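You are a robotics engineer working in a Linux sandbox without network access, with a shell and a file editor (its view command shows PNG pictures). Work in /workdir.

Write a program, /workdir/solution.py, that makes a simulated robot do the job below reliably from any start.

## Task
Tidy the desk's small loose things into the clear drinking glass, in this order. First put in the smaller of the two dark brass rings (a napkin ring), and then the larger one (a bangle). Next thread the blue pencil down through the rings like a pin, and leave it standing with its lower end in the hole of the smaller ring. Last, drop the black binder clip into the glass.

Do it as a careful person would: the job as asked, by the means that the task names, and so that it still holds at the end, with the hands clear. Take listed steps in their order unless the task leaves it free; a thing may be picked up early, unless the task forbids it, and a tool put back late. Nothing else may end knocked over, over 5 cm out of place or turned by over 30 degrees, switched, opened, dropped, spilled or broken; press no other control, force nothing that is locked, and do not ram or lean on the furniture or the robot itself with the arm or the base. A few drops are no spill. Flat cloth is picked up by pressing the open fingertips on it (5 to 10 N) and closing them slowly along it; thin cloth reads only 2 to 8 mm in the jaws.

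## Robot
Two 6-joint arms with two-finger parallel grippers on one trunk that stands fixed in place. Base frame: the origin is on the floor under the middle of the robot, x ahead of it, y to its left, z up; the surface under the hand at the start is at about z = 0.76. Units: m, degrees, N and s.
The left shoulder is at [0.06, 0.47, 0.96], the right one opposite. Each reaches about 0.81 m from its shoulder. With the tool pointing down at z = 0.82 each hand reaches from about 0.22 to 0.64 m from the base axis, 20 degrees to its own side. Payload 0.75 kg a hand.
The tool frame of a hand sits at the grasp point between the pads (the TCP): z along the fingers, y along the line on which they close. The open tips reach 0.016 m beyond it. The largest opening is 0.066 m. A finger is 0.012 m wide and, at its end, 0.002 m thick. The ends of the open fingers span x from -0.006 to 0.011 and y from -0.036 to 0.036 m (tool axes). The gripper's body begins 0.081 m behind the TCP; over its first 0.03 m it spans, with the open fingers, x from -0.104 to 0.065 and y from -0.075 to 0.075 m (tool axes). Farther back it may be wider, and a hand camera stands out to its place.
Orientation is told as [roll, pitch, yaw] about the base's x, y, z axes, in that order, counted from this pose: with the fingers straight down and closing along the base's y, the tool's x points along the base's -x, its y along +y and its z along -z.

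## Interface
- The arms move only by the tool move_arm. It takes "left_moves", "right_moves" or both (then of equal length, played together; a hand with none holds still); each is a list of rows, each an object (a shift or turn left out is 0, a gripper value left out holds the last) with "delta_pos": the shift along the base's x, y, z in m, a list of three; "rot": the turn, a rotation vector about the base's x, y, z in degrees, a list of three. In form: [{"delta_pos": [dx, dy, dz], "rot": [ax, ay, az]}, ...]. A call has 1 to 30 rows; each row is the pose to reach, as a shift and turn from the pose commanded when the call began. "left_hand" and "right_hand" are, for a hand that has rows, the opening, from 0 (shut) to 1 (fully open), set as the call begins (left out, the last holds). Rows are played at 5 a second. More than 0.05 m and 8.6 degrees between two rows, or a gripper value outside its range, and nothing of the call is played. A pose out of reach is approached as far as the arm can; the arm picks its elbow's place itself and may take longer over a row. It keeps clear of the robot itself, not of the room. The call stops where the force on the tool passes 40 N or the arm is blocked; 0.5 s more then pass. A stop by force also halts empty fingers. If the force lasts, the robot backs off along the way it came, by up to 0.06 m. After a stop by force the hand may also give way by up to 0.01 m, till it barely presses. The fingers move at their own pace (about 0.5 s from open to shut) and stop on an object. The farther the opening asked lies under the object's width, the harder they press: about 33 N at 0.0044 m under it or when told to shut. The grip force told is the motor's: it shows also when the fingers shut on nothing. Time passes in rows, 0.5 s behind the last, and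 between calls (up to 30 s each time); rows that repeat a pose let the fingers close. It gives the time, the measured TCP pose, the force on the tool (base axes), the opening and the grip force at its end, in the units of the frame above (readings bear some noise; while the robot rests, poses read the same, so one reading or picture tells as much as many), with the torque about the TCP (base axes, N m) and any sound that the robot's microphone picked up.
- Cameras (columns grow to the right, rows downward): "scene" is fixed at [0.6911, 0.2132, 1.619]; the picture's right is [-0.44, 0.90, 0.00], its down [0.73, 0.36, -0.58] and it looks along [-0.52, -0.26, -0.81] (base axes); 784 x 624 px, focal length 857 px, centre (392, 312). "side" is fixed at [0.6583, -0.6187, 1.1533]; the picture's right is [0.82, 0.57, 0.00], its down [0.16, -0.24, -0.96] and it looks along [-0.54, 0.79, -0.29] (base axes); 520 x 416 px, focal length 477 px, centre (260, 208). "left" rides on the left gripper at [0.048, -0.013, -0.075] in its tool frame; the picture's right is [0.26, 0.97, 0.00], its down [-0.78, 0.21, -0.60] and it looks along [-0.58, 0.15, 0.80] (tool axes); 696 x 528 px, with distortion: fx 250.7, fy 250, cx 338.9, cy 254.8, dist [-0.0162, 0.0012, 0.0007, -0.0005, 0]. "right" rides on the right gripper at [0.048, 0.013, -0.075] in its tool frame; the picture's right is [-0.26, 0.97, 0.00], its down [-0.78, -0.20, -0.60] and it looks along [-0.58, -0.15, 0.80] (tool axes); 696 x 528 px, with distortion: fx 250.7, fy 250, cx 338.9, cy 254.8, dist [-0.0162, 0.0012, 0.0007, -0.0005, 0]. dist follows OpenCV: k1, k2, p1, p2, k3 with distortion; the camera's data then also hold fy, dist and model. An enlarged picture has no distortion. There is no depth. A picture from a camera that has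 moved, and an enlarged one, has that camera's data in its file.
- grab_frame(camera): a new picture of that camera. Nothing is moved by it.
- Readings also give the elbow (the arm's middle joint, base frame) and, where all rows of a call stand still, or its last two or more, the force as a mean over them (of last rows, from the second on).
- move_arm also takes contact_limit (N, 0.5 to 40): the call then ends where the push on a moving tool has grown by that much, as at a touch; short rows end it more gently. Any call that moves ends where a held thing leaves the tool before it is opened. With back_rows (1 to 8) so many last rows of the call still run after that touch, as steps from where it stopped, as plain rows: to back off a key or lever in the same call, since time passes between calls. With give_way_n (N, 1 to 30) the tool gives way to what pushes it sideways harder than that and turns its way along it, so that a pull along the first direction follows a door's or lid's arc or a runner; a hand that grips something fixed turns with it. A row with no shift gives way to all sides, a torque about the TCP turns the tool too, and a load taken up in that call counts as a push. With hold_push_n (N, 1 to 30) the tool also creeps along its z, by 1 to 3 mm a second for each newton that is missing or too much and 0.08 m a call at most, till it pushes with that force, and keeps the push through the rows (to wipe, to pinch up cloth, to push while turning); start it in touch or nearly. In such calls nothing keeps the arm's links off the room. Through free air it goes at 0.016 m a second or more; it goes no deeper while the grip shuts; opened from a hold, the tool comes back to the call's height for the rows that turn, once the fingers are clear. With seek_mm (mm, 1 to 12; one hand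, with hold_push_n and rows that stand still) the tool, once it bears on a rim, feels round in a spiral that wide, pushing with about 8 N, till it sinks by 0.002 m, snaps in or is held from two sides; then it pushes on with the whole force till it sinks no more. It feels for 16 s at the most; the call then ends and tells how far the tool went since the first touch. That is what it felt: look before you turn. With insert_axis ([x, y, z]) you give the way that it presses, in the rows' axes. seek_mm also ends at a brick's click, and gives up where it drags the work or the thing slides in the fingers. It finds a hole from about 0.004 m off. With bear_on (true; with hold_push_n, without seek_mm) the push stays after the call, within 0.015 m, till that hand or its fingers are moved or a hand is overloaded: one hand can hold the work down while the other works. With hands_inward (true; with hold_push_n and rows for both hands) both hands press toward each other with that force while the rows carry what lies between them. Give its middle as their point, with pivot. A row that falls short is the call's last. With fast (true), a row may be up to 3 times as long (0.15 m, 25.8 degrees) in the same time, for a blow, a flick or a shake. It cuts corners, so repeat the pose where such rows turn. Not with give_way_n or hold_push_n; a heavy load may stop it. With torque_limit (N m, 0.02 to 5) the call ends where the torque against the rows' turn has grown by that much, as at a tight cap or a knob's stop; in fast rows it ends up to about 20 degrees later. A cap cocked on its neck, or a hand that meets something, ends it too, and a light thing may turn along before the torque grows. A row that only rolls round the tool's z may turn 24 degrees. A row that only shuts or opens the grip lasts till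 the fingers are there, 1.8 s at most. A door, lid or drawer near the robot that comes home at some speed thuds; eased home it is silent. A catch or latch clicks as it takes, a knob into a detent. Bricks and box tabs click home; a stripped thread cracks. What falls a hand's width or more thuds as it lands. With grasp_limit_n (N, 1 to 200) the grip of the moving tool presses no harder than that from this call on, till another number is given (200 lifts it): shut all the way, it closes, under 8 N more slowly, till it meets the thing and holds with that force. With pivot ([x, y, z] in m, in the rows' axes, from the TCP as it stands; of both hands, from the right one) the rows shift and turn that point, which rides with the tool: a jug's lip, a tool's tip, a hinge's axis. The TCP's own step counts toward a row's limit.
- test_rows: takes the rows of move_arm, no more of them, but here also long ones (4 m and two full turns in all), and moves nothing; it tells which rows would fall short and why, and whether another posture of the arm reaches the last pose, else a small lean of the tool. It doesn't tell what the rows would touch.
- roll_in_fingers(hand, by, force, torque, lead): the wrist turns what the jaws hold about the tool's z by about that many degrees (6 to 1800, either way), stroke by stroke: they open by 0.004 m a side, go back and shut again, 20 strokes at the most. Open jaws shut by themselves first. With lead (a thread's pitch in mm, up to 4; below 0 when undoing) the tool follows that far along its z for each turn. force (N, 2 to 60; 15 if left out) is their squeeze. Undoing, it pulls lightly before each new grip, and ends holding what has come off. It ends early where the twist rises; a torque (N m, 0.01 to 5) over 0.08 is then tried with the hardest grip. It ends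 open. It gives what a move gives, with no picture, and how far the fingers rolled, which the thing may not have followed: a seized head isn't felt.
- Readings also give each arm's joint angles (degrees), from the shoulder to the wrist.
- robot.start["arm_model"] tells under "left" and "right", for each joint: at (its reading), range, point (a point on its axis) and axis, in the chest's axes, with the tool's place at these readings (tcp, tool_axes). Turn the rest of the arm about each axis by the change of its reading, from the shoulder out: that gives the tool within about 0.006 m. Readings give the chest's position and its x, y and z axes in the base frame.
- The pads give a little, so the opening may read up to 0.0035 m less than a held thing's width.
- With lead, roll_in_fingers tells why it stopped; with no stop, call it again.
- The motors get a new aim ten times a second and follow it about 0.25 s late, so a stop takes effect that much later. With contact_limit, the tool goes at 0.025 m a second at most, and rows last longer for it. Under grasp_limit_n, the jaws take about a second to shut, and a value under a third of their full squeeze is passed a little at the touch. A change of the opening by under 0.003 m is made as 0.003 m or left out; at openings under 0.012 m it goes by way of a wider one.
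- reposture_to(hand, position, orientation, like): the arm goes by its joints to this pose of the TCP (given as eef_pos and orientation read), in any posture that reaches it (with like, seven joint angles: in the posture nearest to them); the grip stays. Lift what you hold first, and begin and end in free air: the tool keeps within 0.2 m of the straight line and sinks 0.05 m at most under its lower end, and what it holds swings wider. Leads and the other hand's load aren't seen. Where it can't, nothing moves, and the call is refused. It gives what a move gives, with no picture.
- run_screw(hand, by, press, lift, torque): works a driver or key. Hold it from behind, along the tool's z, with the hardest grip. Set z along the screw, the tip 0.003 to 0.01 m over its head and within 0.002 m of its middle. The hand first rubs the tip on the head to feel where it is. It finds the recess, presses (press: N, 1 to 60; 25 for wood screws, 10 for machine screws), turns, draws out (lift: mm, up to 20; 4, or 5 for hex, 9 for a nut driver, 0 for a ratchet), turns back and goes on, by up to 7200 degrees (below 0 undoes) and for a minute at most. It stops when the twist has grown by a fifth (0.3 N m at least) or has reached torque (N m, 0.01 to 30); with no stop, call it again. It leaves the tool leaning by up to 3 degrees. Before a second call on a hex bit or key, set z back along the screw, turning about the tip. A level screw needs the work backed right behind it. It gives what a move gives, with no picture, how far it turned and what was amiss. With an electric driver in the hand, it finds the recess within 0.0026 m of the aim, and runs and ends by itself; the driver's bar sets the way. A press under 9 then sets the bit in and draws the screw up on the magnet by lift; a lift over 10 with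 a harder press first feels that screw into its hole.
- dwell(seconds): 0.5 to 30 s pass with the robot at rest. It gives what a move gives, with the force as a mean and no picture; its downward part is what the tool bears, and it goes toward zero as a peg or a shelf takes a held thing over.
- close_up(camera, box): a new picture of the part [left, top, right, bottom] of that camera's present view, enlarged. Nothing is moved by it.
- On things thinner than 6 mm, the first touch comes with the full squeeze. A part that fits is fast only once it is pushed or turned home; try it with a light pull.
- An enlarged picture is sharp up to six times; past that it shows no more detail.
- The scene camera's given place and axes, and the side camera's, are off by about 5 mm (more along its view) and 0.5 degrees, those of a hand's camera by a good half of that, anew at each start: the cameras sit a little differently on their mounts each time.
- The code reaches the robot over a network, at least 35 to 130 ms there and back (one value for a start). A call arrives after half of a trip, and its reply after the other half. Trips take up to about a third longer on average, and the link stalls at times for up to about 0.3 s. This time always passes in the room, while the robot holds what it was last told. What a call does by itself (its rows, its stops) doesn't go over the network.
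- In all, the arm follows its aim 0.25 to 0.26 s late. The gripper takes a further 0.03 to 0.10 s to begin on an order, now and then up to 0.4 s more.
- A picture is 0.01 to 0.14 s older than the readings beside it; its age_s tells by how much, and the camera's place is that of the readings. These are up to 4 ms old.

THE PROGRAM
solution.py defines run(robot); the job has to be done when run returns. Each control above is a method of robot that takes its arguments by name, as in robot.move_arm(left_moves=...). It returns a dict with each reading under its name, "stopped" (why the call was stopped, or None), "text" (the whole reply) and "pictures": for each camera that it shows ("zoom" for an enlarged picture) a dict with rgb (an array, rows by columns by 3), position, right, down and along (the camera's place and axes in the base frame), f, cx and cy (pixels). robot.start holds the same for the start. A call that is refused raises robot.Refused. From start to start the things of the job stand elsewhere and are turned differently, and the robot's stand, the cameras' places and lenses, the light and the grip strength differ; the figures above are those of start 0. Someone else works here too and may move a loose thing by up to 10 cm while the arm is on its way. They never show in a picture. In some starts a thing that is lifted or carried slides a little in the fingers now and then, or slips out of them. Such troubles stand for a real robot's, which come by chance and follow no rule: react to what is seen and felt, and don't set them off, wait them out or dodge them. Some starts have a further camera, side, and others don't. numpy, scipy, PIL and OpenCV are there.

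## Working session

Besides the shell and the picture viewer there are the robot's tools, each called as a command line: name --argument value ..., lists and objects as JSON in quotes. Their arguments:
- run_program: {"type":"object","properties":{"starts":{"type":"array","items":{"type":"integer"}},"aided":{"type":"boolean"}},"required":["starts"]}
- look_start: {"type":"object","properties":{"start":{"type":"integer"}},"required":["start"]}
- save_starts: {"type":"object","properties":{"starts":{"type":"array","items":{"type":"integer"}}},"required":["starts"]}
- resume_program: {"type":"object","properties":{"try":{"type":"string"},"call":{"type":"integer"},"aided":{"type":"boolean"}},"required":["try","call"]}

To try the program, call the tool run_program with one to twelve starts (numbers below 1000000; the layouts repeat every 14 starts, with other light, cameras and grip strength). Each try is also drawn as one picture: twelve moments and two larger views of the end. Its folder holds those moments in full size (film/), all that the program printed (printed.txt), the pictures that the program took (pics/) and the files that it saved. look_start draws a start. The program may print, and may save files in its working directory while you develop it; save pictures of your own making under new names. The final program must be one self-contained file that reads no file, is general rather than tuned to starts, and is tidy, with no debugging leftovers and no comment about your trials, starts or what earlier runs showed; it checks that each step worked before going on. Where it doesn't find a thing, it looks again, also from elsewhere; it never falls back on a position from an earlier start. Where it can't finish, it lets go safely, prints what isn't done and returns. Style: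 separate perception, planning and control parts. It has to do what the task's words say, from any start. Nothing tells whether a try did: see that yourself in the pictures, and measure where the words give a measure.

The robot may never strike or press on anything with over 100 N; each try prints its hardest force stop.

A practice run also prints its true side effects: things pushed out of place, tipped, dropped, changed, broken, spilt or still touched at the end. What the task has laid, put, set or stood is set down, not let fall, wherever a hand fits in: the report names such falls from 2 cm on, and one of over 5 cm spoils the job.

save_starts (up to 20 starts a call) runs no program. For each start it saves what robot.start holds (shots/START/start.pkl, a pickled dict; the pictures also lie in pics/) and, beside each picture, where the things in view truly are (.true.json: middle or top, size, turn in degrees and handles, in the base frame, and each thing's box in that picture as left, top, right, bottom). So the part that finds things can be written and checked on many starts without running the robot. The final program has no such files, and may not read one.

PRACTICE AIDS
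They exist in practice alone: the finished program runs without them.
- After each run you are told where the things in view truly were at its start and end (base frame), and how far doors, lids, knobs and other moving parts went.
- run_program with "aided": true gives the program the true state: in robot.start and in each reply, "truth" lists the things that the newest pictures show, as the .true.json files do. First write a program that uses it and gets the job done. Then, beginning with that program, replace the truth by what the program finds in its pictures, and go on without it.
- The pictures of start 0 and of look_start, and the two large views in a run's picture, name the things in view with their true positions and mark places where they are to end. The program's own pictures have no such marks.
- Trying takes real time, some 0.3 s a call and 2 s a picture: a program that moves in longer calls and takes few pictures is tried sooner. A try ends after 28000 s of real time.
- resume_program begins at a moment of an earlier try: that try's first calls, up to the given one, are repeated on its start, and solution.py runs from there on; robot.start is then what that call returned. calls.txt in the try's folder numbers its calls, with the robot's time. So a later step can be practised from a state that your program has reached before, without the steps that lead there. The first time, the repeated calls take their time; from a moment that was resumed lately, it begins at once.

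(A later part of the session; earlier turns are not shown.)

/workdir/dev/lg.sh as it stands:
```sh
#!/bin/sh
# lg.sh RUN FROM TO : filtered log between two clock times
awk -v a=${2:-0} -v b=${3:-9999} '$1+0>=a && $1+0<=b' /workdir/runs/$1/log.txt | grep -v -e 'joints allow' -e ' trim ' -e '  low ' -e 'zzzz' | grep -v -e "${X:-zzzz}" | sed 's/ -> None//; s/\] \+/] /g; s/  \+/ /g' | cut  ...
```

```bash
cd /workdir && cat src/20_things.py
```

```text
# ======================================================================================
# Perception: the things
# ======================================================================================


def soft(x, scale):
    """Squash values into -1 to 1, so that no one spot decides a match."""
    return x / np.sqrt(x * x + scale * scale)


def share(values, seen, least=0.5):
    """The mean of the values that were seen; it shrinks where less than a share of them was."""
    return (values * seen).sum(-1) / np.maximum(seen.sum(-1), least * seen.shape[-1])


def across(patch, points, tangents, offsets):
    """Places in a patch at some distances to the side of a curve in space, as the camera sees it."""
    sideways = unit(np.cross(tangents, points - patch.view.position))
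    cells = patch.cell(points)
    per_metre = (patch.cell(points + 0.002 * sideways) - cells) / 0.002
    return cells + np.reshape(offsets, (-1,) + (1,) * cells.ndim) * per_metre


def hoop(centres, frames, radius, count):
    """Points and tangents of circles."""
    spokes = circle(1.0, count)
    flipped = np.swapaxes(frames, -1, -2)
    return centres[:, None] + radius * spokes @ flipped, np.cross(UP, spokes) @ flipped


def line_strength(patch, images, cells):
    """How much the middle of three rows of places stands out as a thin line, light or dark, and greyer."""
    light, redness = (lookup(image, cells) for image in images)
    bright = np.minimum(light[1] - light[0], light[1] - light[2])
    dark = np.minimum(light[0] - light[1], light[2] - light[1])
    grey = np.minimum(redness[0], redness[2]) - redness[1]
    strength = np.maximum(np.maximum(bright, dark), 0) + np.maximum(grey, 0)
    return strength / (strength + 0.08), lookup(patch.seen, cells).min(axis=0) > 0.99


def sight_frame(view, point):
    """Axes whose third runs along the line of sight to a point."""
    ray = unit(point - view.position)
    first = unit(np.cross(view.axes[:, 1], ray))
    return np.column_stack([first, np.cross(ray, first), ray])


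def ring_match(patch, brass, kind, least, centres, frames):
    """How well brass rings at these places and in these planes fit a patch, up to 1."""
    cells = across(patch, *hoop(centres, frames, RADIUS[kind], 36), [-0.0078, -0.0035, 0.0035, 0.0078])
    values, seen = lookup(brass, cells), lookup(patch.seen, cells) > 0.99
    steps = soft(np.concatenate([values[1] - values[0], values[2] - values[3]], axis=-1), 0.15)
    return share(steps, np.concatenate([seen[0] & seen[1], seen[2] & seen[3]], axis=-1), least)


def rim_match(patch, images, least, centres, frames):
    """How well the glass's rim at these places and in these planes fits a patch, up to 1."""
    width = max(0.0028, 2.2 * patch.view.grain(patch.centre))
    cells = across(patch, *hoop(centres, frames, RADIUS[GLASS], 72), [-width, 0, width])
    return share(*line_strength(patch, images, cells), least)


def round_match(patch, kind, least):
    """The function that tells how well a ring or the rim, given by centres and frames, fits a patch."""
    if kind == GLASS:
        return partial(rim_match, patch, [patch.blur(image, 0.0006) for image in (patch.light, patch.redness)], least)
    return partial(ring_match, patch, patch.blur(patch.brass, 0.001), kind, least)


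def fit_round(view, kind, guess, least):
    """Refine a level ring or the glass's rim; its size in the picture tells how far off it is."""
    patch = Patch(view, guess, RADIUS[kind] + 0.03, np.clip(0.8 * view.grain(guess), 0.0004, 0.001))
    match = round_match(patch, kind, least)
    sight = sight_frame(view, guess)
    deep = 0.025 * norm(guess - view.position)

    def score(rows):
        return match(guess + rows @ sight.T, np.eye(3)) - 0.002 * (rows[:, 2] / deep) ** 2

    best, value = climb(score, np.zeros(3), [0.0012, 0.0012, deep], ((3, 3, 4), 2, 2))
    return Thing(kind, guess + sight @ best, UP, value)


def kernel_grid(patch, half):
    steps = np.arange(-int(half / patch.step), int(half / patch.step) + 1) * patch.step
    return np.meshgrid(steps, steps)


def ring_spots(patch, kind):
    """How much each place of a patch looks like the middle of a brass ring."""
    x, y = kernel_grid(patch, RADIUS[kind] + 0.016)
    off = np.hypot(x, y) - RADIUS[kind]
    brass = soft(patch.blur(patch.brass, 0.0012) - np.median(patch.brass[patch.seen > 0]) - 0.08, 0.1) / 2
    means = []
    for zone in (abs(off) < 0.004, (off < -0.008) & (off > -0.016), (off > 0.008) & (off < 0.014)):
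        kernel = (zone / zone.sum()).astype(np.float32)
        cover = cv2.filter2D(patch.seen, -1, kernel, borderType=cv2.BORDER_CONSTANT)
        means.append(cv2.filter2D(brass * patch.seen, -1, kernel) / np.maximum(cover, 0.4))
    return means[0] - np.maximum(means[1], means[2])


def rim_spots(patch):
    """How much the edges round each place of a patch run along a circle as wide as the glass's rim."""
    tensor = 0
    for image in (patch.light, patch.redness):
        image = patch.blur(image, 0.001)
        xx, xy, yy = (cv2.Sobel(image, -1, *order) * (0.001 / patch.step) ** 2 for order in ((2, 0), (1, 1), (0, 2)))
        tensor = tensor + np.stack([xx * xx - yy * yy, 2 * xy * (xx + yy), xx * xx + yy * yy + 2 * xy * xy], axis=-1)
    tensor = tensor * cv2.erode(patch.seen, np.ones((7, 7)))[..., None]
    x, y = kernel_grid(patch, RADIUS[GLASS] + 0.006)
    band = np.exp(-0.5 * ((np.hypot(x, y) - RADIUS[GLASS]) / 0.0016) ** 2)
    twice = 2 * np.arctan2(y, x)
    return sum(cv2.filter2D(tensor[..., i] / (tensor[..., 2] + 0.003), -1, band * wave(twice) / band.sum(),
                            borderType=cv2.BORDER_CONSTANT) for i, wave in enumerate((np.cos, np.sin)))


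def blackness(patch):
    """How much each place of a patch is without colour and no lighter than the wood."""
    seen = patch.seen > 0
    wood = seen & (patch.redness >= np.percentile(patch.redness[seen], 60))
    redness, brass, light = (patch.blur(image, 0.001) for image in (patch.redness, patch.brass, patch.light))
    colour = np.hypot(redness / max(0.5 * np.median(redness[wood]), 0.12), brass / 0.15)
    return patch.seen / (1 + colour ** 4) * (0.5 - 0.5 * soft(light - np.median(light[wood]) - 0.25, 0.08))


def clip_spots(patch):
    """How much each place of a patch looks like a small black thing."""
    black = blackness(patch)
    return (patch.blur(black, 0.006) - patch.blur(black, 0.02)) * patch.seen


CLIP_BODY = np.array([[x, y, z] for y in (-0.016, 0.016)
                      for x, z in ((-0.0105, -0.006), (0.011, -0.006), (-0.006, 0.0095), (0.011, -0.002))])
CLIP_WIRE = np.array([[0.017, -0.005], [0.036, -0.0057], [0.040, -0.003], [0.040, 0.003], [0.036, 0.0057], [0.017, 0.005]])


def clip_outline(ray):
    """Points and tangents round the clip's body as seen along a ray, and along its handles; all in its own axes."""
    flat = CLIP_BODY[:, :2] - CLIP_BODY[:, 2:] * ray[:2] / ray[2]
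    hull = cv2.convexHull(flat.astype(np.float32))[:, 0]
    curves = []
    for corners, count, height in ((np.vstack([hull, hull[:1]]), 40, 0.0), (CLIP_WIRE, 24, -0.002)):
        run = np.r_[0, np.cumsum(np.linalg.norm(np.diff(corners, axis=0), axis=1))]
        marks = np.linspace(0, run[-1], count + 1)
        path = np.column_stack([np.interp(marks, run, corners[:, 0]), np.interp(marks, run, corners[:, 1]),
                                np.full(count + 1, height)])
        curves += [(path[1:] + path[:-1]) / 2, unit(np.diff(path, axis=0))]
    return curves


def fit_clip(view, guess):
    """Fit the outline of the clip's body and the wire of its handles about a place on the desk."""
    patch = Patch(view, guess, 0.065, np.clip(0.8 * view.grain(guess), 0.0004, 0.001))
    fine = [patch.blur(image, 0.0005) for image in (patch.light, patch.redness)]
    light, redness = (patch.blur(image, 0.0009) for image in (patch.light, patch.redness))
    black = blackness(patch)
    width = max(0.002, 2 * view.grain(guess))

    def score(rows):
        scores = np.zeros(len(rows))
        for yaw in np.unique(rows[:, 2]):
            chosen, frame = rows[:, 2] == yaw, axis_turn(2, yaw)
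            centres = (guess + rows[chosen] * [1, 1, 0])[:, None]
            body, body_way, wire, wire_way = (c @ frame.T for c in clip_outline((guess - view.position) @ frame))
            cells = across(patch, centres + body, body_way, [0.0018, -0.0018, 0.004, -0.005])
            bright, red, dark = (lookup(image, cells) for image in (light, redness, black))
            seen = lookup(patch.seen, cells).min(axis=0) > 0.99
            edge = share(soft(red[1] - red[0] + 0.5 * np.clip(bright[1] - bright[0], -0.1, 0.15), 0.1), seen, 0.8)
            solid = share(dark[2] - dark[3], seen, 0.8)
            line = share(*line_strength(patch, fine, across(patch, centres + wire, wire_way, [-width, 0, width])), 0.7)
            scores[chosen] = np.cbrt(np.maximum(edge, 0) * np.maximum(solid, 0) * line)
        return scores

    rough = grid(np.arange(-4, 5) * 0.0017, np.arange(-4, 5) * 0.0017, np.arange(0, 360, 7.5))
    best, value = climb(score, rough[np.argmax(score(rough))], [0.0008, 0.0008, 3.0], (2, 2))
    return Thing(CLIP, guess + best * [1, 1, 0], heading(best[2]), value)


def blueness(patch):
    """How much bluer than grey, and than what lies round it, each place of a patch is."""
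    redness = patch.blur(patch.redness, 0.001)
    size = int(0.016 / patch.step) | 1
    around = cv2.morphologyEx(redness, cv2.MORPH_CLOSE, np.ones((size, size)))
    return (np.minimum(around, 0) - redness) * patch.seen


def blue_line(patch, blue, slants):
    """The straight line through the most blue of a patch, at one of some slants to its columns: a point and a way."""
    rows, columns = np.nonzero(blue > max(0.12, 0.35 * blue.max()))
    if len(rows) * patch.step ** 2 < 0.00008:
        return None
    cells = np.column_stack([columns, rows]).astype(float)
    normals = heading(slants)[:, :2]
    offsets = np.round(cells[::len(cells) // 1500 + 1] @ normals.T * patch.step / 0.002).astype(int)
    votes = np.stack([np.bincount(column - offsets.min(), minlength=np.ptp(offsets) + 1) for column in offsets.T])
    votes = ndimage.uniform_filter1d(votes.astype(float), 3, axis=1)
    angle, offset = np.unravel_index(np.argmax(votes), votes.shape)
    normal = normals[angle]
    middle = normal * (offset + offsets.min()) * 0.002 / patch.step
    for _ in range(3):
        near = cells[abs((cells - middle) @ normal) * patch.step < 0.006]
        middle = near.mean(axis=0)
        way, normal = np.linalg.svd(near - middle, full_matrices=False)[2]
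    return patch.point(middle), patch.axes[:, :2] @ way


def pencil_match(patch, blue, tips, way):
    """How well pencils with these tips fit: a wooden point, the blue shaft, and nothing blue beyond."""
    first, last = PENCIL_BLUE
    total = 0
    zones = ((first - 0.009, first - 0.001, 0.5), (first + 0.001, first + 0.009, 1), (first + 0.01, last - 0.01, 2),
             (last - 0.009, last - 0.001, 1), (last + 0.001, last + 0.012, 0.5))
    for index, (near, far, weight) in enumerate(zones):
        points = tips[:, None] - np.linspace(near, far, 40 if index == 2 else 8)[:, None] * way
        match = soft(patch.at(blue, points) - 0.1, 0.15) * (1 if 0 < index < 4 else -2)
        if index in (0, 4):
            wood = soft(patch.at(patch.brass + 0.5 * patch.redness, points) - 0.2, 0.15)
            match = match + wood * (1 if index == 0 else -1)
        total = total + weight * (match * (patch.at(patch.seen, points) > 0.99)).mean(axis=-1)
    return total / 6


def fit_pencil(patch, pointing=None):
    """The pencil that lies in the plane of a patch; if it is known to point roughly along its columns, that way."""
    blue = blueness(patch)
    line = blue_line(patch, blue, np.arange(180.0) if pointing is None else np.arange(-45.0, 46))
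    if line is None:
        return []
    middle, way = line
    found = []
    for way in (way, -way) if pointing is None else [way if way @ pointing > 0 else -way]:
        tips = middle + np.arange(0, PENCIL_LENGTH, 0.0005)[:, None] * way
        scores = pencil_match(patch, blue, tips, way)
        found.append(Thing(PENCIL, tips[np.argmax(scores)], way, float(scores.max())))
    return [max(found, key=lambda thing: thing.score)]


def find_things(view, kind, centre, half, least=0.75):
    """What in a view may be a thing of some kind, at rest on the desk within a box; best first."""
    centre = at_height(centre, REST_Z[kind])
    patch = Patch(view, centre, np.add(half, 0.1 if kind == PENCIL else 0.045), 0.001)
    if patch.seen.sum() < 1000:
        return []
    if kind == PENCIL:
        return fit_pencil(patch)
    spots = rim_spots(patch) if kind == GLASS else clip_spots(patch) if kind == CLIP else ring_spots(patch, kind)
    guesses = [p for p in patch.peaks(spots, 0.03, 40) if np.all(abs(p - centre)[:2] < half)][:6 if kind == CLIP else 3]
    found = [fit_clip(view, guess) if kind == CLIP else fit_round(view, kind, guess, least) for guess in guesses]
    return sorted(found, key=lambda thing: -thing.score)


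def facing_patch(view, point, half):
    """A patch that stands square to the line of sight."""
    return Patch(view, point, half, np.clip(0.8 * view.grain(point), 0.0005, 0.001), sight_frame(view, point))


def fit_ring(views, guess, shifts, tilts, least=0.6):
    """Fit a ring that needn't lie level to some views, starting from the best of some shifts and tilts."""
    matches = [round_match(facing_patch(view, guess.point, 0.075), guess.kind, least) for view in views]
    frame = guess.frame()

    def score(rows):
        return np.mean([match(guess.point + rows[:, :3], frame @ tipped(rows[:, 3:])) for match in matches], axis=0)

    rough = grid(*shifts, tilts, tilts)
    best, value = climb(score, rough[np.argmax(score(rough))], [0.002, 0.002, 0.002, 5, 5], (2, 2))
    way = (frame @ tipped(best[None, 3:]))[0, :, 2]
    return Thing(guess.kind, guess.point + best[:3], way * np.copysign(1, way[2]), value)


def align(view, glass, rings, reach):
    """Move a view so that it shows the glass and the rings in it where they are held to be; gives it and the match."""
    patch = facing_patch(view, glass.point - 0.03 * UP, 0.085 + reach)
    parts = [(thing, round_match(patch, thing.kind, 0.6)) for thing in (glass, *rings)]
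    deep = 0.025 * min(norm(glass.point - view.position), 0.3)

    def score(rows):
        centres, spins = glass.point + rows[:, :3] @ patch.axes.T, tipped(rows[:, 3:])
        matches = [match(centres + spins @ (thing.point - glass.point), spins @ thing.frame()) for thing, match in parts]
        return np.mean(matches, axis=0) - 0.003 * (rows[:, 2] / deep) ** 2 - 0.002 * (rows[:, 3:] ** 2).sum(axis=1)

    sideways = np.arange(-reach, reach, 0.002)
    rough = grid(sideways, sideways, deep * np.array([-3, 0, 3]), [0], [0])
    best, value = climb(score, rough[np.argmax(score(rough))], [0.0015, 0.0015, deep, 2, 2], (2, 2, 1))
    shift = patch.axes @ best[:3]
    return view.moved(-shift, tipped(best[None, 3:])[0].T, glass.point + shift), value


def fit_upright_pencil(views, guess, doubt):
    """Fit a pencil that points down to its lines in some views; the score counts the views that agree."""
    middle = guess.point - 0.08 * guess.way
    planes = []
    for view in views:
        facing = unit(np.cross(guess.way, middle - view.position))
        axes = np.column_stack([facing, guess.way, np.cross(facing, guess.way)])
        for seen in fit_pencil(Patch(view, middle, (0.03 + 4 * doubt, 0.13), 0.0008, axes), guess.way):
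            planes.append((view, seen, unit(np.cross(seen.point - view.position, seen.way))))
    frame = guess.frame()

    def pencil(x):
        return replace(guess, point=guess.point + x[:3], way=unit(frame @ [x[3], x[4], 1]))

    def errors(x):
        trial = pencil(x)
        ends = trial.point - np.array([[0.03], [0.12]]) * trial.way
        rows = []
        for view, seen, normal in planes:
            lengthwise = np.cross(normal, unit(seen.point - view.position)) @ (trial.point - view.position)
            rows.append(np.r_[(ends - view.position) @ normal / 0.001, lengthwise / 0.004 * (seen.score > 0.55)])
        return np.reshape(rows, (-1, 3))

    fit = least_squares(lambda x: np.r_[errors(x).ravel(), x / ([doubt] * 3 + [8 * doubt] * 2)], np.zeros(5),
                        x_scale=0.01, loss="soft_l1")
    return replace(pencil(fit.x), score=float((abs(errors(fit.x)[:, :2]) < 2.5).all(axis=1).sum()))


def fit_dark_lump(views, kind, floor):
    """The place over the glass's floor that is blackest in all of some views; the glass's own sheen is lighter."""
    sideways = np.arange(-0.027, 0.028, 0.003)
    places = grid(sideways, sideways, np.arange(0.012, 0.1, 0.003))
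    places = floor + places[np.hypot(places[:, 0], places[:, 1]) < 0.025]
    scores = []
    for view in views:
        patch = facing_patch(view, floor + 0.05 * UP, 0.08)
        red, seen = patch.blur(patch.light + patch.redness / 2, 0.001), patch.seen > 0
        wood = np.median(red[seen & (patch.redness >= np.percentile(patch.redness[seen], 60))])
        scores.append(patch.at(patch.blur(blackness(patch) * (0.5 + 0.5 * soft(wood - red - 0.15, 0.06)), 0.004), places))
    scores = np.prod(scores, axis=0) ** (1 / len(views))
    return Thing(kind, places[np.argmax(scores)], UP, float(scores.max()))
```

```bash
cd /workdir && cat dev/rec.py; grep -n ' pic \|align\| glass \[' runs/024_start22/log.txt | awk -F: '{print $2}' | awk '$1>318 && $1<466' | cut -c1-150
```

```text
exec(open('/workdir/dev/env.py').read())
def rec(run):
    R=pickle.load(open(glob.glob(f'/workdir/runs/{run}*/rec.pkl')[0],'rb'))
    for r in R:
        v=View.__new__(View); v.__dict__.update(r['view']); r['raw']=cv2.imdecode(v.rgb,1); v.rgb=r['raw']*r['gains']; v.clear=cv2.imdecode(v.clear,0).astype(np.float32); r['view']=v
        r['things']={k:Thing(k,*x) for k,x in r['things'].items()}
    return R
def crop(r,centre=None,half=0.08,draw=(),size=400,gain=1.0):
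    v=r['view']; c=r['things'][GLASS].point if centre is None else centre
    p=v.project(c); h=half/v.grain(c)*(1.0 if r['cam'] in('scene','side') else 1.15); k=size/2/h
    im=cv2.warpAffine(np.clip(r['raw']*gain,0,255).astype(np.uint8),np.array([[k,0,size/2-k*p[0]],[0,k,size/2-k*p[1]]]),(size,size),flags=cv2.INTER_CUBIC)
    for t in draw:
        for q in v.project(t.spine()[0] if isinstance(t,Thing) else t): cv2.circle(im,tuple(((q-p)*k+size/2).round().astype(int).tolist()),1,(0,255,0),-1)
    return im
if __name__=='__main__':
    R=rec(sys.argv[1]); ims=[]
    for i in map(int,sys.argv[2:]):
        r=R[i]; im=r['raw'].copy() if r['cam']!='scene' else crop(r,half=0.12,size=528); im=np.clip(im*1.4,0,255).astype(np.uint8); cv2.putText(im,f"{i} {r['cam']}",(5,22),0,0.8,(255,255,0),2); ims.append(im)
    sheet(ims,'/workdir/v/a.png',min(len(ims),3),520)
 320.4   pic 51 left call 260
 329.6   pic 52 right call 265
 335.2   pic 53 left call 269
 344.1   pic 54 right call 273
 350.9   pic 55 scene call 276
 350.9 align 0.53 shift [5.5 1.2 9.4] tilt [-0.3  1.6 -0. ] grain 0.34
 350.9   pic 56 right call 277
 350.9 align 0.42 shift [4.4 0.6 3.4] tilt [0.3 1.5 0. ] grain 0.46
 357.7   pic 57 scene call 280
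 362.8   pic 58 scene call 283
 362.8 align 0.54 shift [5.3 2.  8.5] tilt [ 0.   1.6 -0. ] grain 0.34
 362.8   pic 59 left call 284
 362.8 align 0.40 shift [-3.5 -3.2  8.5] tilt [-0.1  2.8 -0. ] grain 0.45
 368.5   pic 60 scene call 287
 378.3   pic 61 right call 290
 379.9   pic 62 right call 292
 412.7   pic 63 scene call 322
 428.7   pic 64 left call 326
 430.3   pic 65 left call 328
 456.0   pic 66 left call 347
 456.0 glass [left <binder [0.438  0.1627 0.9327] [ 0.04 -0.19  0.98] s0.00>] -> 0.0120 
 457.1   pic 67 left call 349
 457.1 glass [left <binder [0.4412 0.1454 0.9032] [ 0.04 -0.17  0.98] s0.00>] -> None 
 457.1   pic 68 scene call 350
 459.1   pic 69 left call 352
 459.1 glass [left <binder [0.4369 0.1701 0.9256] [ 0.02 -0.17  0.98] s0.00>] -> None 
 459.1   pic 70 scene call 353
 460.7   pic 71 left call 355
 460.7 glass [left <binder [0.4387 0.1721 0.9262] [ 0.03 -0.16  0.99] s0.00>] -> None 
 460.7   pic 72 scene call 356
 462.3   pic 73 left call 358
 462.3 glass [left <binder [0.4368 0.1732 0.9261] [ 0.03 -0.18  0.98] s0.00>] -> None 
 462.3   pic 74 scene call 359
 462.3   pic 75 scene call 360
 464.2   pic 76 left call 362
 464.2 glass [left <binder [0.437  0.1719 0.923 ] [ 0.04 -0.17  0.98] s0.00>] -> None 
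 464.2   pic 77 scene call 363
 465.9   pic 78 left call 365
 465.9 glass [left <binder [0.4373 0.1717 0.9235] [ 0.03 -0.17  0.99] s0.00>] -> None 
 465.9   pic 79 scene call 366
```

```bash
cd /workdir && python dev/rec.py 024_start22 55 56 59 66 67 69
```

```text
(no output)
```

View /workdir/v/a.png

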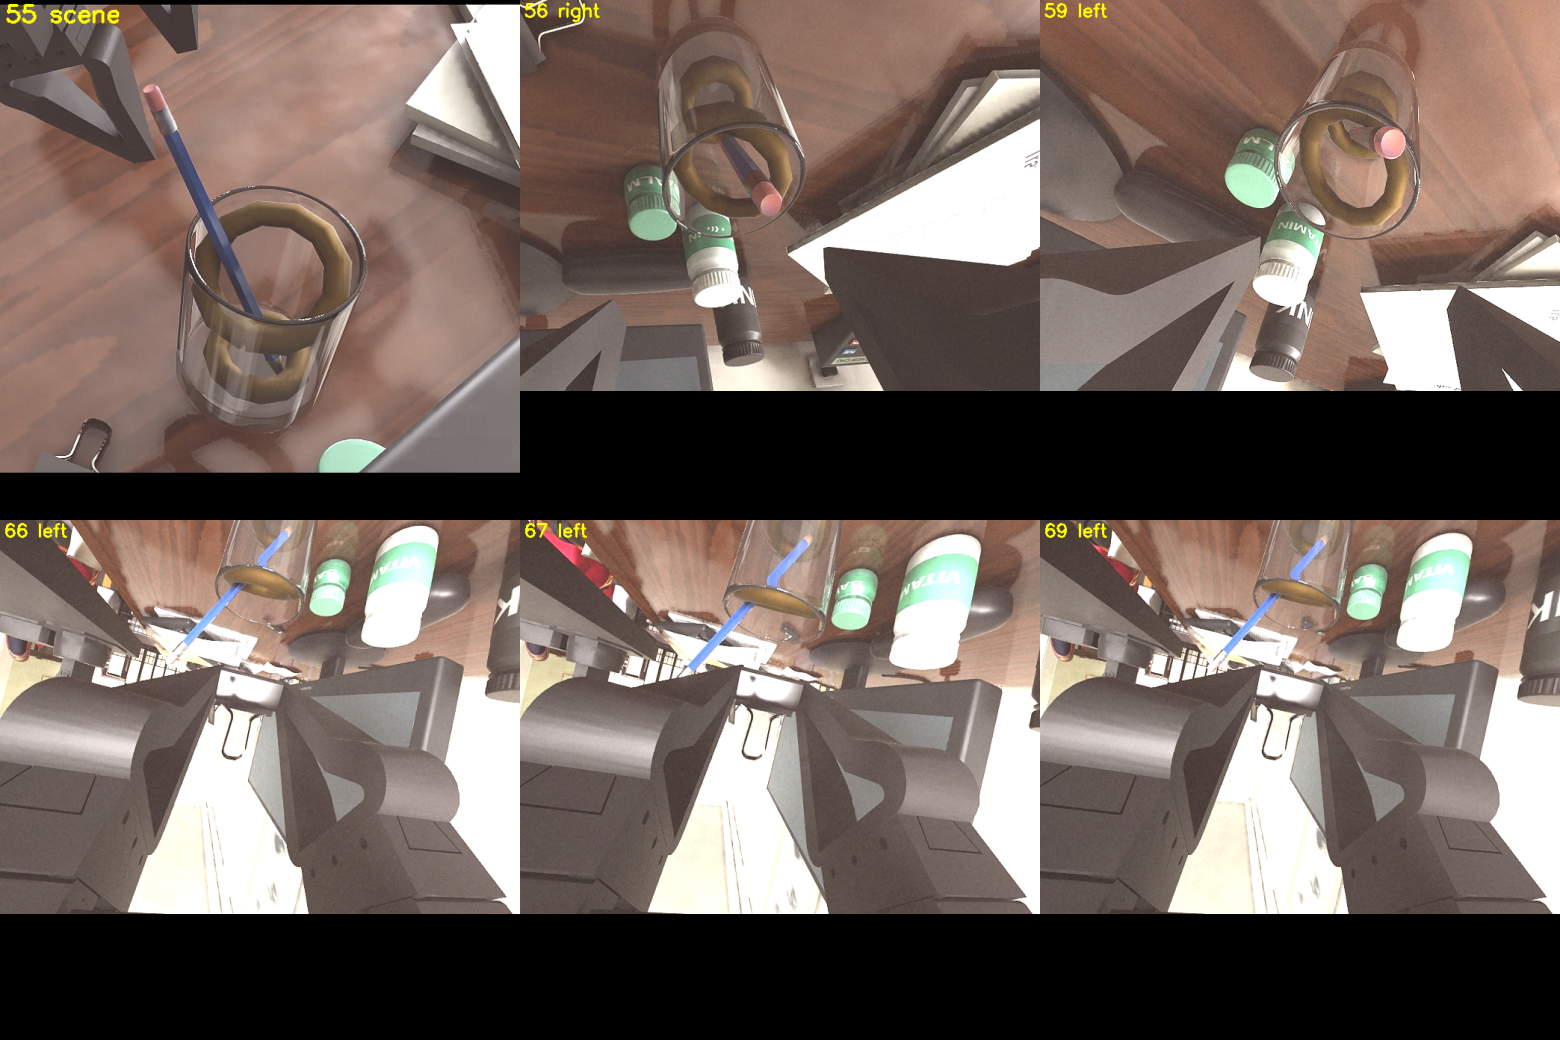

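```bash
cd /workdir && for s in 21 23 24 25 26; do echo "== $s"; X='pic\|travel\|glance\|align\|TRUE\|pencil_line\|viewpoint\|two_views\|feel\|grip \|thing \[\|glass \[\|release\|hover\|put_in\|inspect\|bring' W=150 sh dev/lg.sh 024_start$s | sed 's/\[<[a-z]* \[[^]]*\] \[[^]]*\] s[0-9.]*>.*\] -> /-> /' | awk '!/fit_upright/ || 0' | cut -c1-130; done
```

```text
== 21
 44.4 take [Pick(right G(napkin p0 r90 b0.019) yaw 10 c2.1 relay None)] | [ 0.3877 -0.1735 0.8103] gap 0.0123 F [ -2. 0. -11.]
 51.0 OTHER lid [0.77, 0.04, 0.879] 0
 70.6 fit_ring [<napkin [ 0.3656 -0.0332 0.7818] [0. 0. 1.] s0.00> [[-0.008 -0.004 0. 0.004 0.008] [-0.008 -0.004 0. 0.004 0.008] 
 96.2 take [Pick(right G(bangle p0 r90 b0.029) yaw 310 c0.1 relay None)] | [ 0.4929 -0.1813 0.8108] gap 0.0120 F [-1. -1. -9.]
 123.8 fit_ring -> <bangle [ 0.3623 -0.0362 0.8409] [-0.59 -0.1 0.8 ]
 131.8 levelling [left] -> Pose([ 0.3838 -0.0314 0.8637] yaw 190 p -20 c4.9) 
 131.8 levelling [right] -> Pose([ 0.3858 -0.0311 0.8646] yaw 190 p -12 c1.7) 
 131.8 levelling [right] -> Pose([ 0.3858 -0.0311 0.8646] yaw 190 p -12 c1.7) 
 155.9 level_bangle [] 
 160.5 fit_ring -> <bangle [ 0.3666 -0.031 0.8503] [-0.5 -0.1 0.86] s0
 168.4 levelling [left] -> Pose([ 0.3839 -0.0287 0.8731] yaw 181 p -20 c4.6) 
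 168.4 levelling [right] -> Pose([ 0.386 -0.0287 0.874 ] yaw 190 p -12 c1.0) 
 168.4 levelling [right] -> Pose([ 0.386 -0.0287 0.874 ] yaw 190 p -12 c1.0) 
 195.1 level_bangle [] 
 199.5 fit_ring -> <bangle [ 0.3651 -0.0329 0.8458] [-0.5 -0.1 0.86] 
 207.4 levelling [left] -> Pose([ 0.3844 -0.029 0.8686] yaw 190 p -20 c4.8) 
 207.4 levelling [right] -> Pose([ 0.3864 -0.0286 0.8695] yaw 190 p -12 c1.4) 
 207.4 levelling [right] -> Pose([ 0.3864 -0.0286 0.8695] yaw 190 p -12 c1.4) 
 233.6 level_bangle [] 
 238.0 fit_ring -> <bangle [ 0.3668 -0.0304 0.849 ] [-0.5 -0.1 0.86] 
 266.2 take [Pick(left G(pencil p10 r180 b0.035) yaw -25 c12.0 relay Pose([0.46 0.045 0.7784] yaw 270 p 10 cinf))] | [0.4894 0.082
 285.0 set_down [Pose([0.46 0.045 0.7784] yaw 270 p 10 cinf)] 
 308.9 take [Pick(right G(pencil p-38 r180 b0.14) yaw -92 c3.0 relay None)] | [ 0.4556 -0.0713 0.8083] gap 0.0070 F [ 13. 8. -11.]
 323.4 fit_ring -> <bangle [ 0.3656 -0.0316 0.8466] [-0.52 -0.1 0.85]
 345.4 thread [] 
 347.5 fit_ring -> <bangle [ 0.3656 -0.0312 0.8486] [-0.53 -0.13 0.84
 379.1 take [Pick(right G(binder p-20 r180 b0.001) yaw -141 c16.6 relay None)] | [ 0.5985 -0.1643 0.807 ] gap 0.0308 F [-1. -2. -8
 418.1 fit_ring -> <bangle [ 0.3676 -0.0368 0.8478] [-0.52 -0.15 0.84]
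 418.1 fit_dark_lump [binder clip [ 0.3676 -0.038 0.7736]] -> <binder [ 0.3826 -0.038 0.8126] [0. 0. 1.] s0.46> 
== 23
 27.6 OTHER file folder [0.51, 0.426, 0.781] 0
 27.6 OTHER letter [0.55, 0.42, 0.803] None
 27.6 OTHER stapled report [0.54, 0.42, 0.79] 0
 27.6 OTHER file folder [0.55, 0.402, 0.798] 0
 49.7 take [Pick(right G(napkin p0 r90 b0.019) yaw 320 c2.8 relay None)] | [ 0.3783 -0.033 0.8056] gap 0.0119 F [-2. -3. -9.]
 83.7 fit_ring [<napkin [0.274 0.0782 0.7749] [0. 0. 1.] s0.00> [[-0.008 -0.004 0. 0.004 0.008] [-0.008 -0.004 0. 0.004 0.008] [0 
 118.6 take [Pick(right G(bangle p0 r90 b0.029) yaw 190 c0.3 relay None)] | [ 0.3238 -0.0973 0.8077] gap 0.0113 F [ 0. 1. -9.]
 147.1 fit_ring -> <bangle [0.2714 0.0832 0.8309] [-0.06 -0.58 0.81] s0
 154.6 levelling [left] -> Pose([0.2735 0.1021 0.8547] yaw 260 p -12 c3.0) 
 154.6 levelling [right] -> Pose([0.2712 0.1028 0.8546] yaw 170 p 1 c3.3) 
 154.6 levelling [left] -> Pose([0.2735 0.1021 0.8547] yaw 260 p -12 c3.0) 
 178.4 level_bangle [] 
 182.1 fit_ring -> <bangle [0.266 0.086 0.834] [-0.06 -0.47 0.88] s0.64>
 187.2 levelling [left] -> Pose([0.2694 0.1049 0.8577] yaw 260 p -12 c2.4) 
 187.2 levelling [right] -> Pose([0.2671 0.1056 0.8577] yaw 170 p 1 c3.2) 
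 187.2 levelling [left] -> Pose([0.2694 0.1049 0.8577] yaw 260 p -12 c2.4) 
 212.6 level_bangle [] 
 216.3 fit_ring -> <bangle [0.267 0.086 0.8353] [-0.06 -0.47 0.88] s0.64>
 221.7 levelling [left] -> Pose([0.2696 0.1048 0.859 ] yaw 260 p -12 c2.3) 
 221.7 levelling [right] -> Pose([0.2673 0.1055 0.8589] yaw 170 p 1 c3.2) 
 221.7 levelling [left] -> Pose([0.2696 0.1048 0.859 ] yaw 260 p -12 c2.3) 
 245.8 level_bangle [] 
 249.5 fit_ring -> <bangle [0.266 0.0862 0.834 ] [-0.06 -0.47 0.88] s0.
 281.0 take !! Trouble the fingers missed the pencil
 281.0 PRINT the fingers missed the pencil
 318.3 take [Pick(left G(pencil p20 r0 b0.14) yaw 177 c2.9 relay None)] | [0.38 0.1913 0.811 ] gap 0.0061 F [-2. 0. -9.]
 338.4 fit_ring -> <bangle [0.2676 0.0854 0.8336] [-0.06 -0.47 0.88] s0
 363.2 thread [] 
 364.3 fit_ring -> <bangle [0.266 0.087 0.8336] [-0.09 -0.46 0.88] s0.5
 403.5 take [Pick(right G(binder p-20 r180 b0.001) yaw -164 c7.7 relay None)] | [ 0.45 -0.0966 0.8107] gap 0.0316 F [ 0. 0. -9.]
 414.4 PRINT the glass does not stand still, or is not to be seen; trying again
 450.0 fit_ring -> <bangle [0.2616 0.0933 0.8391] [-0.09 -0.46 0.88] s0
 450.0 fit_dark_lump [binder clip [0.2624 0.0893 0.7749]] -> <binder [0.2654 0.0863 0.7989] [0. 0. 1.] s0.55> 
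== 24
 27.0 OTHER file folder [0.51, 0.426, 0.781] 0
 27.0 OTHER letter [0.55, 0.42, 0.803] None
 27.0 OTHER stapled report [0.54, 0.42, 0.79] 0
 27.0 OTHER file folder [0.55, 0.402, 0.798] 0
 50.1 take [Pick(left G(napkin p0 r-90 b0.019) yaw 190 c1.7 relay None)] | [0.2754 0.0175 0.8082] gap 0.0122 F [-1. 2. -8.]
 74.0 fit_ring [<napkin [0.4296 0.0699 0.7762] [0. 0. 1.] s0.00> [[-0.008 -0.004 0. 0.004 0.008] [-0.008 -0.004 0. 0.004 0.008] [0
 102.2 take [Pick(right G(bangle p-20 r90 b0.029) yaw 160 c0.7 relay None)] | [ 0.3866 -0.1222 0.8064] gap 0.0122 F [-2. -2. -9.]
 129.1 fit_ring -> <bangle [0.4367 0.07 0.8425] [-0.15 -0.58 0.8 ] s0.6
 135.3 levelling [left] -> Pose([0.4398 0.0924 0.867 ] yaw 170 p -0 c3.4) 
 135.3 levelling [right] -> Pose([0.4448 0.092 0.8671] yaw 0 p 1 cinf) 
 135.3 levelling [left] -> Pose([0.4398 0.0924 0.867 ] yaw 170 p -0 c3.4) 
 163.5 level_bangle [] 
 168.4 fit_ring -> <bangle [0.4311 0.0713 0.837 ] [ 0.31 -0.15 0.94] s0
 175.0 levelling [left] -> Pose([0.4105 0.083 0.8612] yaw 60 p -1 c5.2) 
 175.0 levelling [right] -> Pose([0.4097 0.0818 0.8614] yaw 360 p -4 cinf) 
 175.0 levelling [left] -> Pose([0.4105 0.083 0.8612] yaw 60 p -1 c5.2) 
 198.5 level_bangle [] 
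 210.0 fit_ring -> <bangle [0.4318 0.0739 0.8356] [ 0.31 -0.15 0.94] s0.
 216.7 levelling [left] -> Pose([0.4111 0.0855 0.8598] yaw 60 p -1 c5.1) 
 216.7 levelling [right] -> Pose([0.4104 0.0843 0.86 ] yaw 360 p -4 cinf) 
 216.7 levelling [left] -> Pose([0.4111 0.0855 0.8598] yaw 60 p -1 c5.1) 
 237.6 level_bangle [] 
 249.1 fit_ring -> <bangle [0.4299 0.0721 0.8372] [ 0.25 -0.24 0.94] s0
 280.7 take [Pick(left G(pencil p0 r180 b0.14) yaw -193 c1.8 relay None)] | [0.2977 0.1946 0.8082] gap 0.0061 F [-3. 1. -9.]
 293.8 fit_ring -> <bangle [0.4299 0.0741 0.8376] [ 0.31 -0.15 0.94] s0
 317.5 thread [] 
 319.0 fit_ring -> <bangle [0.4307 0.0737 0.8368] [ 0.27 -0.16 0.95] s0
 352.2 take [Pick(right G(binder p20 r0 b0.001) yaw 67 c16.9 relay Pose([0.2985 0.0373 0.7791] yaw 60 p 20 cinf))] | [ 0.4508 -0.0
 374.4 set_down [Pose([0.2985 0.0373 0.7791] yaw 60 p 20 cinf)] 
 404.6 take [Pick(left G(binder p-20 r180 b0.001) yaw -120 c5.9 relay None)] | [0.2946 0.037 0.8115] gap 0.0312 F [ 0. -3. -7.]
 438.9 fit_ring -> <bangle [0.4253 0.0644 0.8357] [ 0.27 -0.17 0.95] s0
 438.9 fit_dark_lump [binder clip [0.4261 0.0652 0.7699]] -> <binder [0.4141 0.0502 0.7849] [0. 0. 1.] s0.36> 
== 25
 26.8 OTHER file folder [0.51, 0.426, 0.781] 0
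 26.8 OTHER letter [0.55, 0.42, 0.803] None
 26.8 OTHER stapled report [0.54, 0.42, 0.79] 0
 26.8 OTHER file folder [0.55, 0.402, 0.798] 0
 49.9 take [Pick(left G(napkin p0 r-90 b0.019) yaw 290 c17.6 relay None)] | [ 0.2655 -0.0365 0.8045] gap 0.0121 F [-1. 1. -9.]
 84.5 fit_ring [<napkin [0.3101 0.0988 0.7795] [0. 0. 1.] s0.00> [[-0.008 -0.004 0. 0.004 0.008] [-0.008 -0.004 0. 0.004 0.008] [0
 112.1 take [Pick(right G(bangle p0 r90 b0.029) yaw 130 c0.6 relay None)] | [ 0.4602 -0.1137 0.8025] gap 0.0112 F [ -4. -3. -10.]
 138.0 fit_ring -> <bangle [0.3145 0.1008 0.8306] [-0.15 -0.72 0.68] s0.
 144.3 levelling [left] -> Pose([0.3184 0.1234 0.8554] yaw 80 p 12 c2.9) 
 144.3 levelling [right] -> Pose([0.3151 0.1193 0.8542] yaw 170 p -1 c8.9) 
 144.3 levelling [left] -> Pose([0.3184 0.1234 0.8554] yaw 80 p 12 c2.9) 
 163.2 level_bangle [] 
 172.4 fit_ring -> <bangle [0.3107 0.1017 0.8345] [-0.07 -0.5 0.86] s0.
 178.4 levelling [left] -> Pose([0.3152 0.1261 0.8593] yaw 80 p 12 c2.1) 
 178.4 levelling [right] -> Pose([0.3145 0.1193 0.8573] yaw 270 p -20 c10.3) 
 178.4 levelling [left] -> Pose([0.3152 0.1261 0.8593] yaw 80 p 12 c2.1) 
 194.3 level_bangle [] 
 203.5 fit_ring -> <bangle [0.3106 0.1017 0.8345] [-0.06 -0.47 0.88] s0
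 209.6 levelling [left] -> Pose([0.3149 0.1262 0.8593] yaw 80 p 12 c2.1) 
 209.6 levelling [right] -> Pose([0.3142 0.1193 0.8573] yaw 270 p -20 c10.4) 
 209.6 levelling [left] -> Pose([0.3149 0.1262 0.8593] yaw 80 p 12 c2.1) 
 228.4 level_bangle [] 
 237.6 fit_ring -> <bangle [0.3106 0.1019 0.8346] [-0.06 -0.47 0.88] s0
 264.9 take [Pick(left G(pencil p10 r180 b0.035) yaw -159 c12.0 relay Pose([0.465 0.24 0.7784] yaw 180 p 10 cinf))] | [0.375 0.216
 278.6 set_down [Pose([0.465 0.24 0.7784] yaw 180 p 10 cinf)] 
 287.6 OTHER letter [0.551, 0.424, 0.803] None
 287.6 OTHER file folder [0.551, 0.407, 0.798] 0
 304.8 take [Pick(left G(pencil p0 r0 b0.14) yaw -0 c2.9 relay None)] | [0.3683 0.2411 0.8094] gap 0.0059 F [-0. 0. -9.]
 317.9 fit_ring -> <bangle [0.3114 0.1019 0.837 ] [-0.09 -0.45 0.89] s0
 339.0 thread [] 
 340.2 fit_ring -> <bangle [0.3106 0.1035 0.8382] [-0.17 -0.32 0.93] s0
 370.6 take [Pick(right G(binder p30 r0 b0.001) yaw 46 c11.1 relay None)] | [ 0.4518 -0.0476 0.804 ] gap 0.0310 F [-2. -4. -9.]
 401.4 fit_ring -> <bangle [0.3071 0.1015 0.8224] [-0.05 -0.58 0.81] s0
 401.4 fit_dark_lump [binder clip [0.3091 0.0987 0.7626]] -> <binder [0.2971 0.0987 0.7746] [0. 0. 1.] s0.58> 
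== 26
 26.9 OTHER file folder [0.51, 0.426, 0.781] 0
 26.9 OTHER letter [0.55, 0.42, 0.803] None
 26.9 OTHER stapled report [0.54, 0.42, 0.79] 0
 26.9 OTHER file folder [0.55, 0.402, 0.798] 0
 54.0 take [Pick(left G(napkin p-10 r90 b0.019) yaw 150 c3.7 relay None)] | [ 0.3097 -0.0621 0.7967] gap 0.0123 F [ 1. 0. -8.]
 81.1 fit_ring [<napkin [0.3321 0.1026 0.7805] [0. 0. 1.] s0.00> [[-0.008 -0.004 0. 0.004 0.008] [-0.008 -0.004 0. 0.004 0.008] [0
 106.1 take [Pick(right G(bangle p10 r-90 b0.029) yaw 340 c0.3 relay None)] | [ 0.4453 -0.1008 0.8041] gap 0.0119 F [ -1. -2. -10.
 134.0 fit_ring -> <bangle [0.3339 0.0972 0.8392] [-0.02 -0.47 0.88] s0.
 140.7 levelling [left] -> Pose([0.3359 0.1207 0.864 ] yaw 90 p 12 c2.6) 
 140.7 levelling [right] -> Pose([0.3386 0.1205 0.8638] yaw 0 p 0 cinf) 
 140.7 levelling [left] -> Pose([0.3359 0.1207 0.864 ] yaw 90 p 12 c2.6) 
 163.9 level_bangle [] 
 170.2 fit_ring -> <bangle [0.3295 0.1066 0.8379] [-0.38 -0.06 0.92] s0
 175.0 levelling [left] -> Pose([0.355 0.1099 0.8627] yaw 10 p 12 c1.7) 
 175.0 levelling [right] -> Pose([0.3573 0.1098 0.8626] yaw 0 p 4 cinf) 
 175.0 levelling [left] -> Pose([0.355 0.1099 0.8627] yaw 10 p 12 c1.7) 
 195.3 level_bangle [] 
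 198.6 fit_ring -> <bangle [0.3308 0.1072 0.835 ] [-0.34 -0.07 0.94] s0
 203.5 levelling [left] -> Pose([0.3562 0.1116 0.8598] yaw 10 p 12 c1.9) 
 203.5 levelling [right] -> Pose([0.3584 0.1116 0.8597] yaw 0 p 4 cinf) 
 203.5 levelling [left] -> Pose([0.3562 0.1116 0.8598] yaw 10 p 12 c1.9) 
 228.5 level_bangle [] 
 231.6 fit_ring -> <bangle [0.3314 0.1084 0.8344] [-0.37 -0.03 0.93] s0
 257.6 take [Pick(left G(pencil p0 r180 b0.14) yaw -95 c6.2 relay None)] | [0.2473 0.2969 0.81 ] gap 0.0062 F [ -0. 1. -12.]
 272.3 fit_ring -> <bangle [0.3314 0.1076 0.8344] [-0.34 -0.07 0.94] s0
 294.2 thread [] 
 295.3 fit_ring -> <bangle [0.3314 0.1084 0.8348] [-0.34 -0.07 0.94] s0
 330.8 take [Pick(left G(binder p10 r180 b0.001) yaw -188 c23.2 relay Pose([ 0.3012 -0.0407 0.7784] yaw 330 p 10 cinf))] | [0.4183
 355.7 set_down [Pose([ 0.3012 -0.0407 0.7784] yaw 330 p 10 cinf)] 
 387.7 take [Pick(right G(binder p-20 r180 b0.001) yaw -34 c5.5 relay None)] | [ 0.2935 -0.052 0.8047] gap 0.0308 F [ -1. -2. -10.
 397.5 PRINT the glass does not stand still, or is not to be seen; trying again
 402.9 PRINT the glass does not stand still, or is not to be seen
 423.9 set_down [Pose([ 0.3 -0.0078 0.7774] yaw 270 p -20 c2.4)] 
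 455.6 take [Pick(right G(binder p-20 r180 b0.001) yaw -90 c5.7 relay None)] | [ 0.2999 -0.0138 0.8 ] gap 0.0308 F [ -2. -1. -10.]
 466.6 PRINT the glass does not stand still, or is not to be seen; trying again
 472.3 PRINT the glass does not stand still, or is not to be seen
 495.4 set_down [Pose([ 0.3 -0.0078 0.7774] yaw 270 p -20 c2.4)] 
 526.3 take [Pick(right G(binder p-20 r180 b0.001) yaw -90 c8.7 relay None)] | [ 0.2952 -0.0046 0.7979] gap 0.0308 F [ -1. -2. -10
 537.2 PRINT the glass does not stand still, or is not to be seen; trying again
 542.4 PRINT the glass does not stand still, or is not to be seen
 565.2 set_down [Pose([ 0.3 -0.0078 0.7774] yaw 270 p -20 c2.4)] 
 594.6 take [Pick(right G(binder p30 r0 b0.001) yaw 90 c8.8 relay None)] | [ 0.3025 -0.0052 0.8042] gap 0.0315 F [ -2. -2. -10.]
 636.1 fit_ring -> <bangle [0.3237 0.104 0.8346] [-0.54 -0.06 0.84] s0.
 636.1 fit_dark_lump [binder clip [0.3257 0.1024 0.772 ]] -> <binder [0.3167 0.1054 0.829 ] [0. 0. 1.] s0.83> 
```

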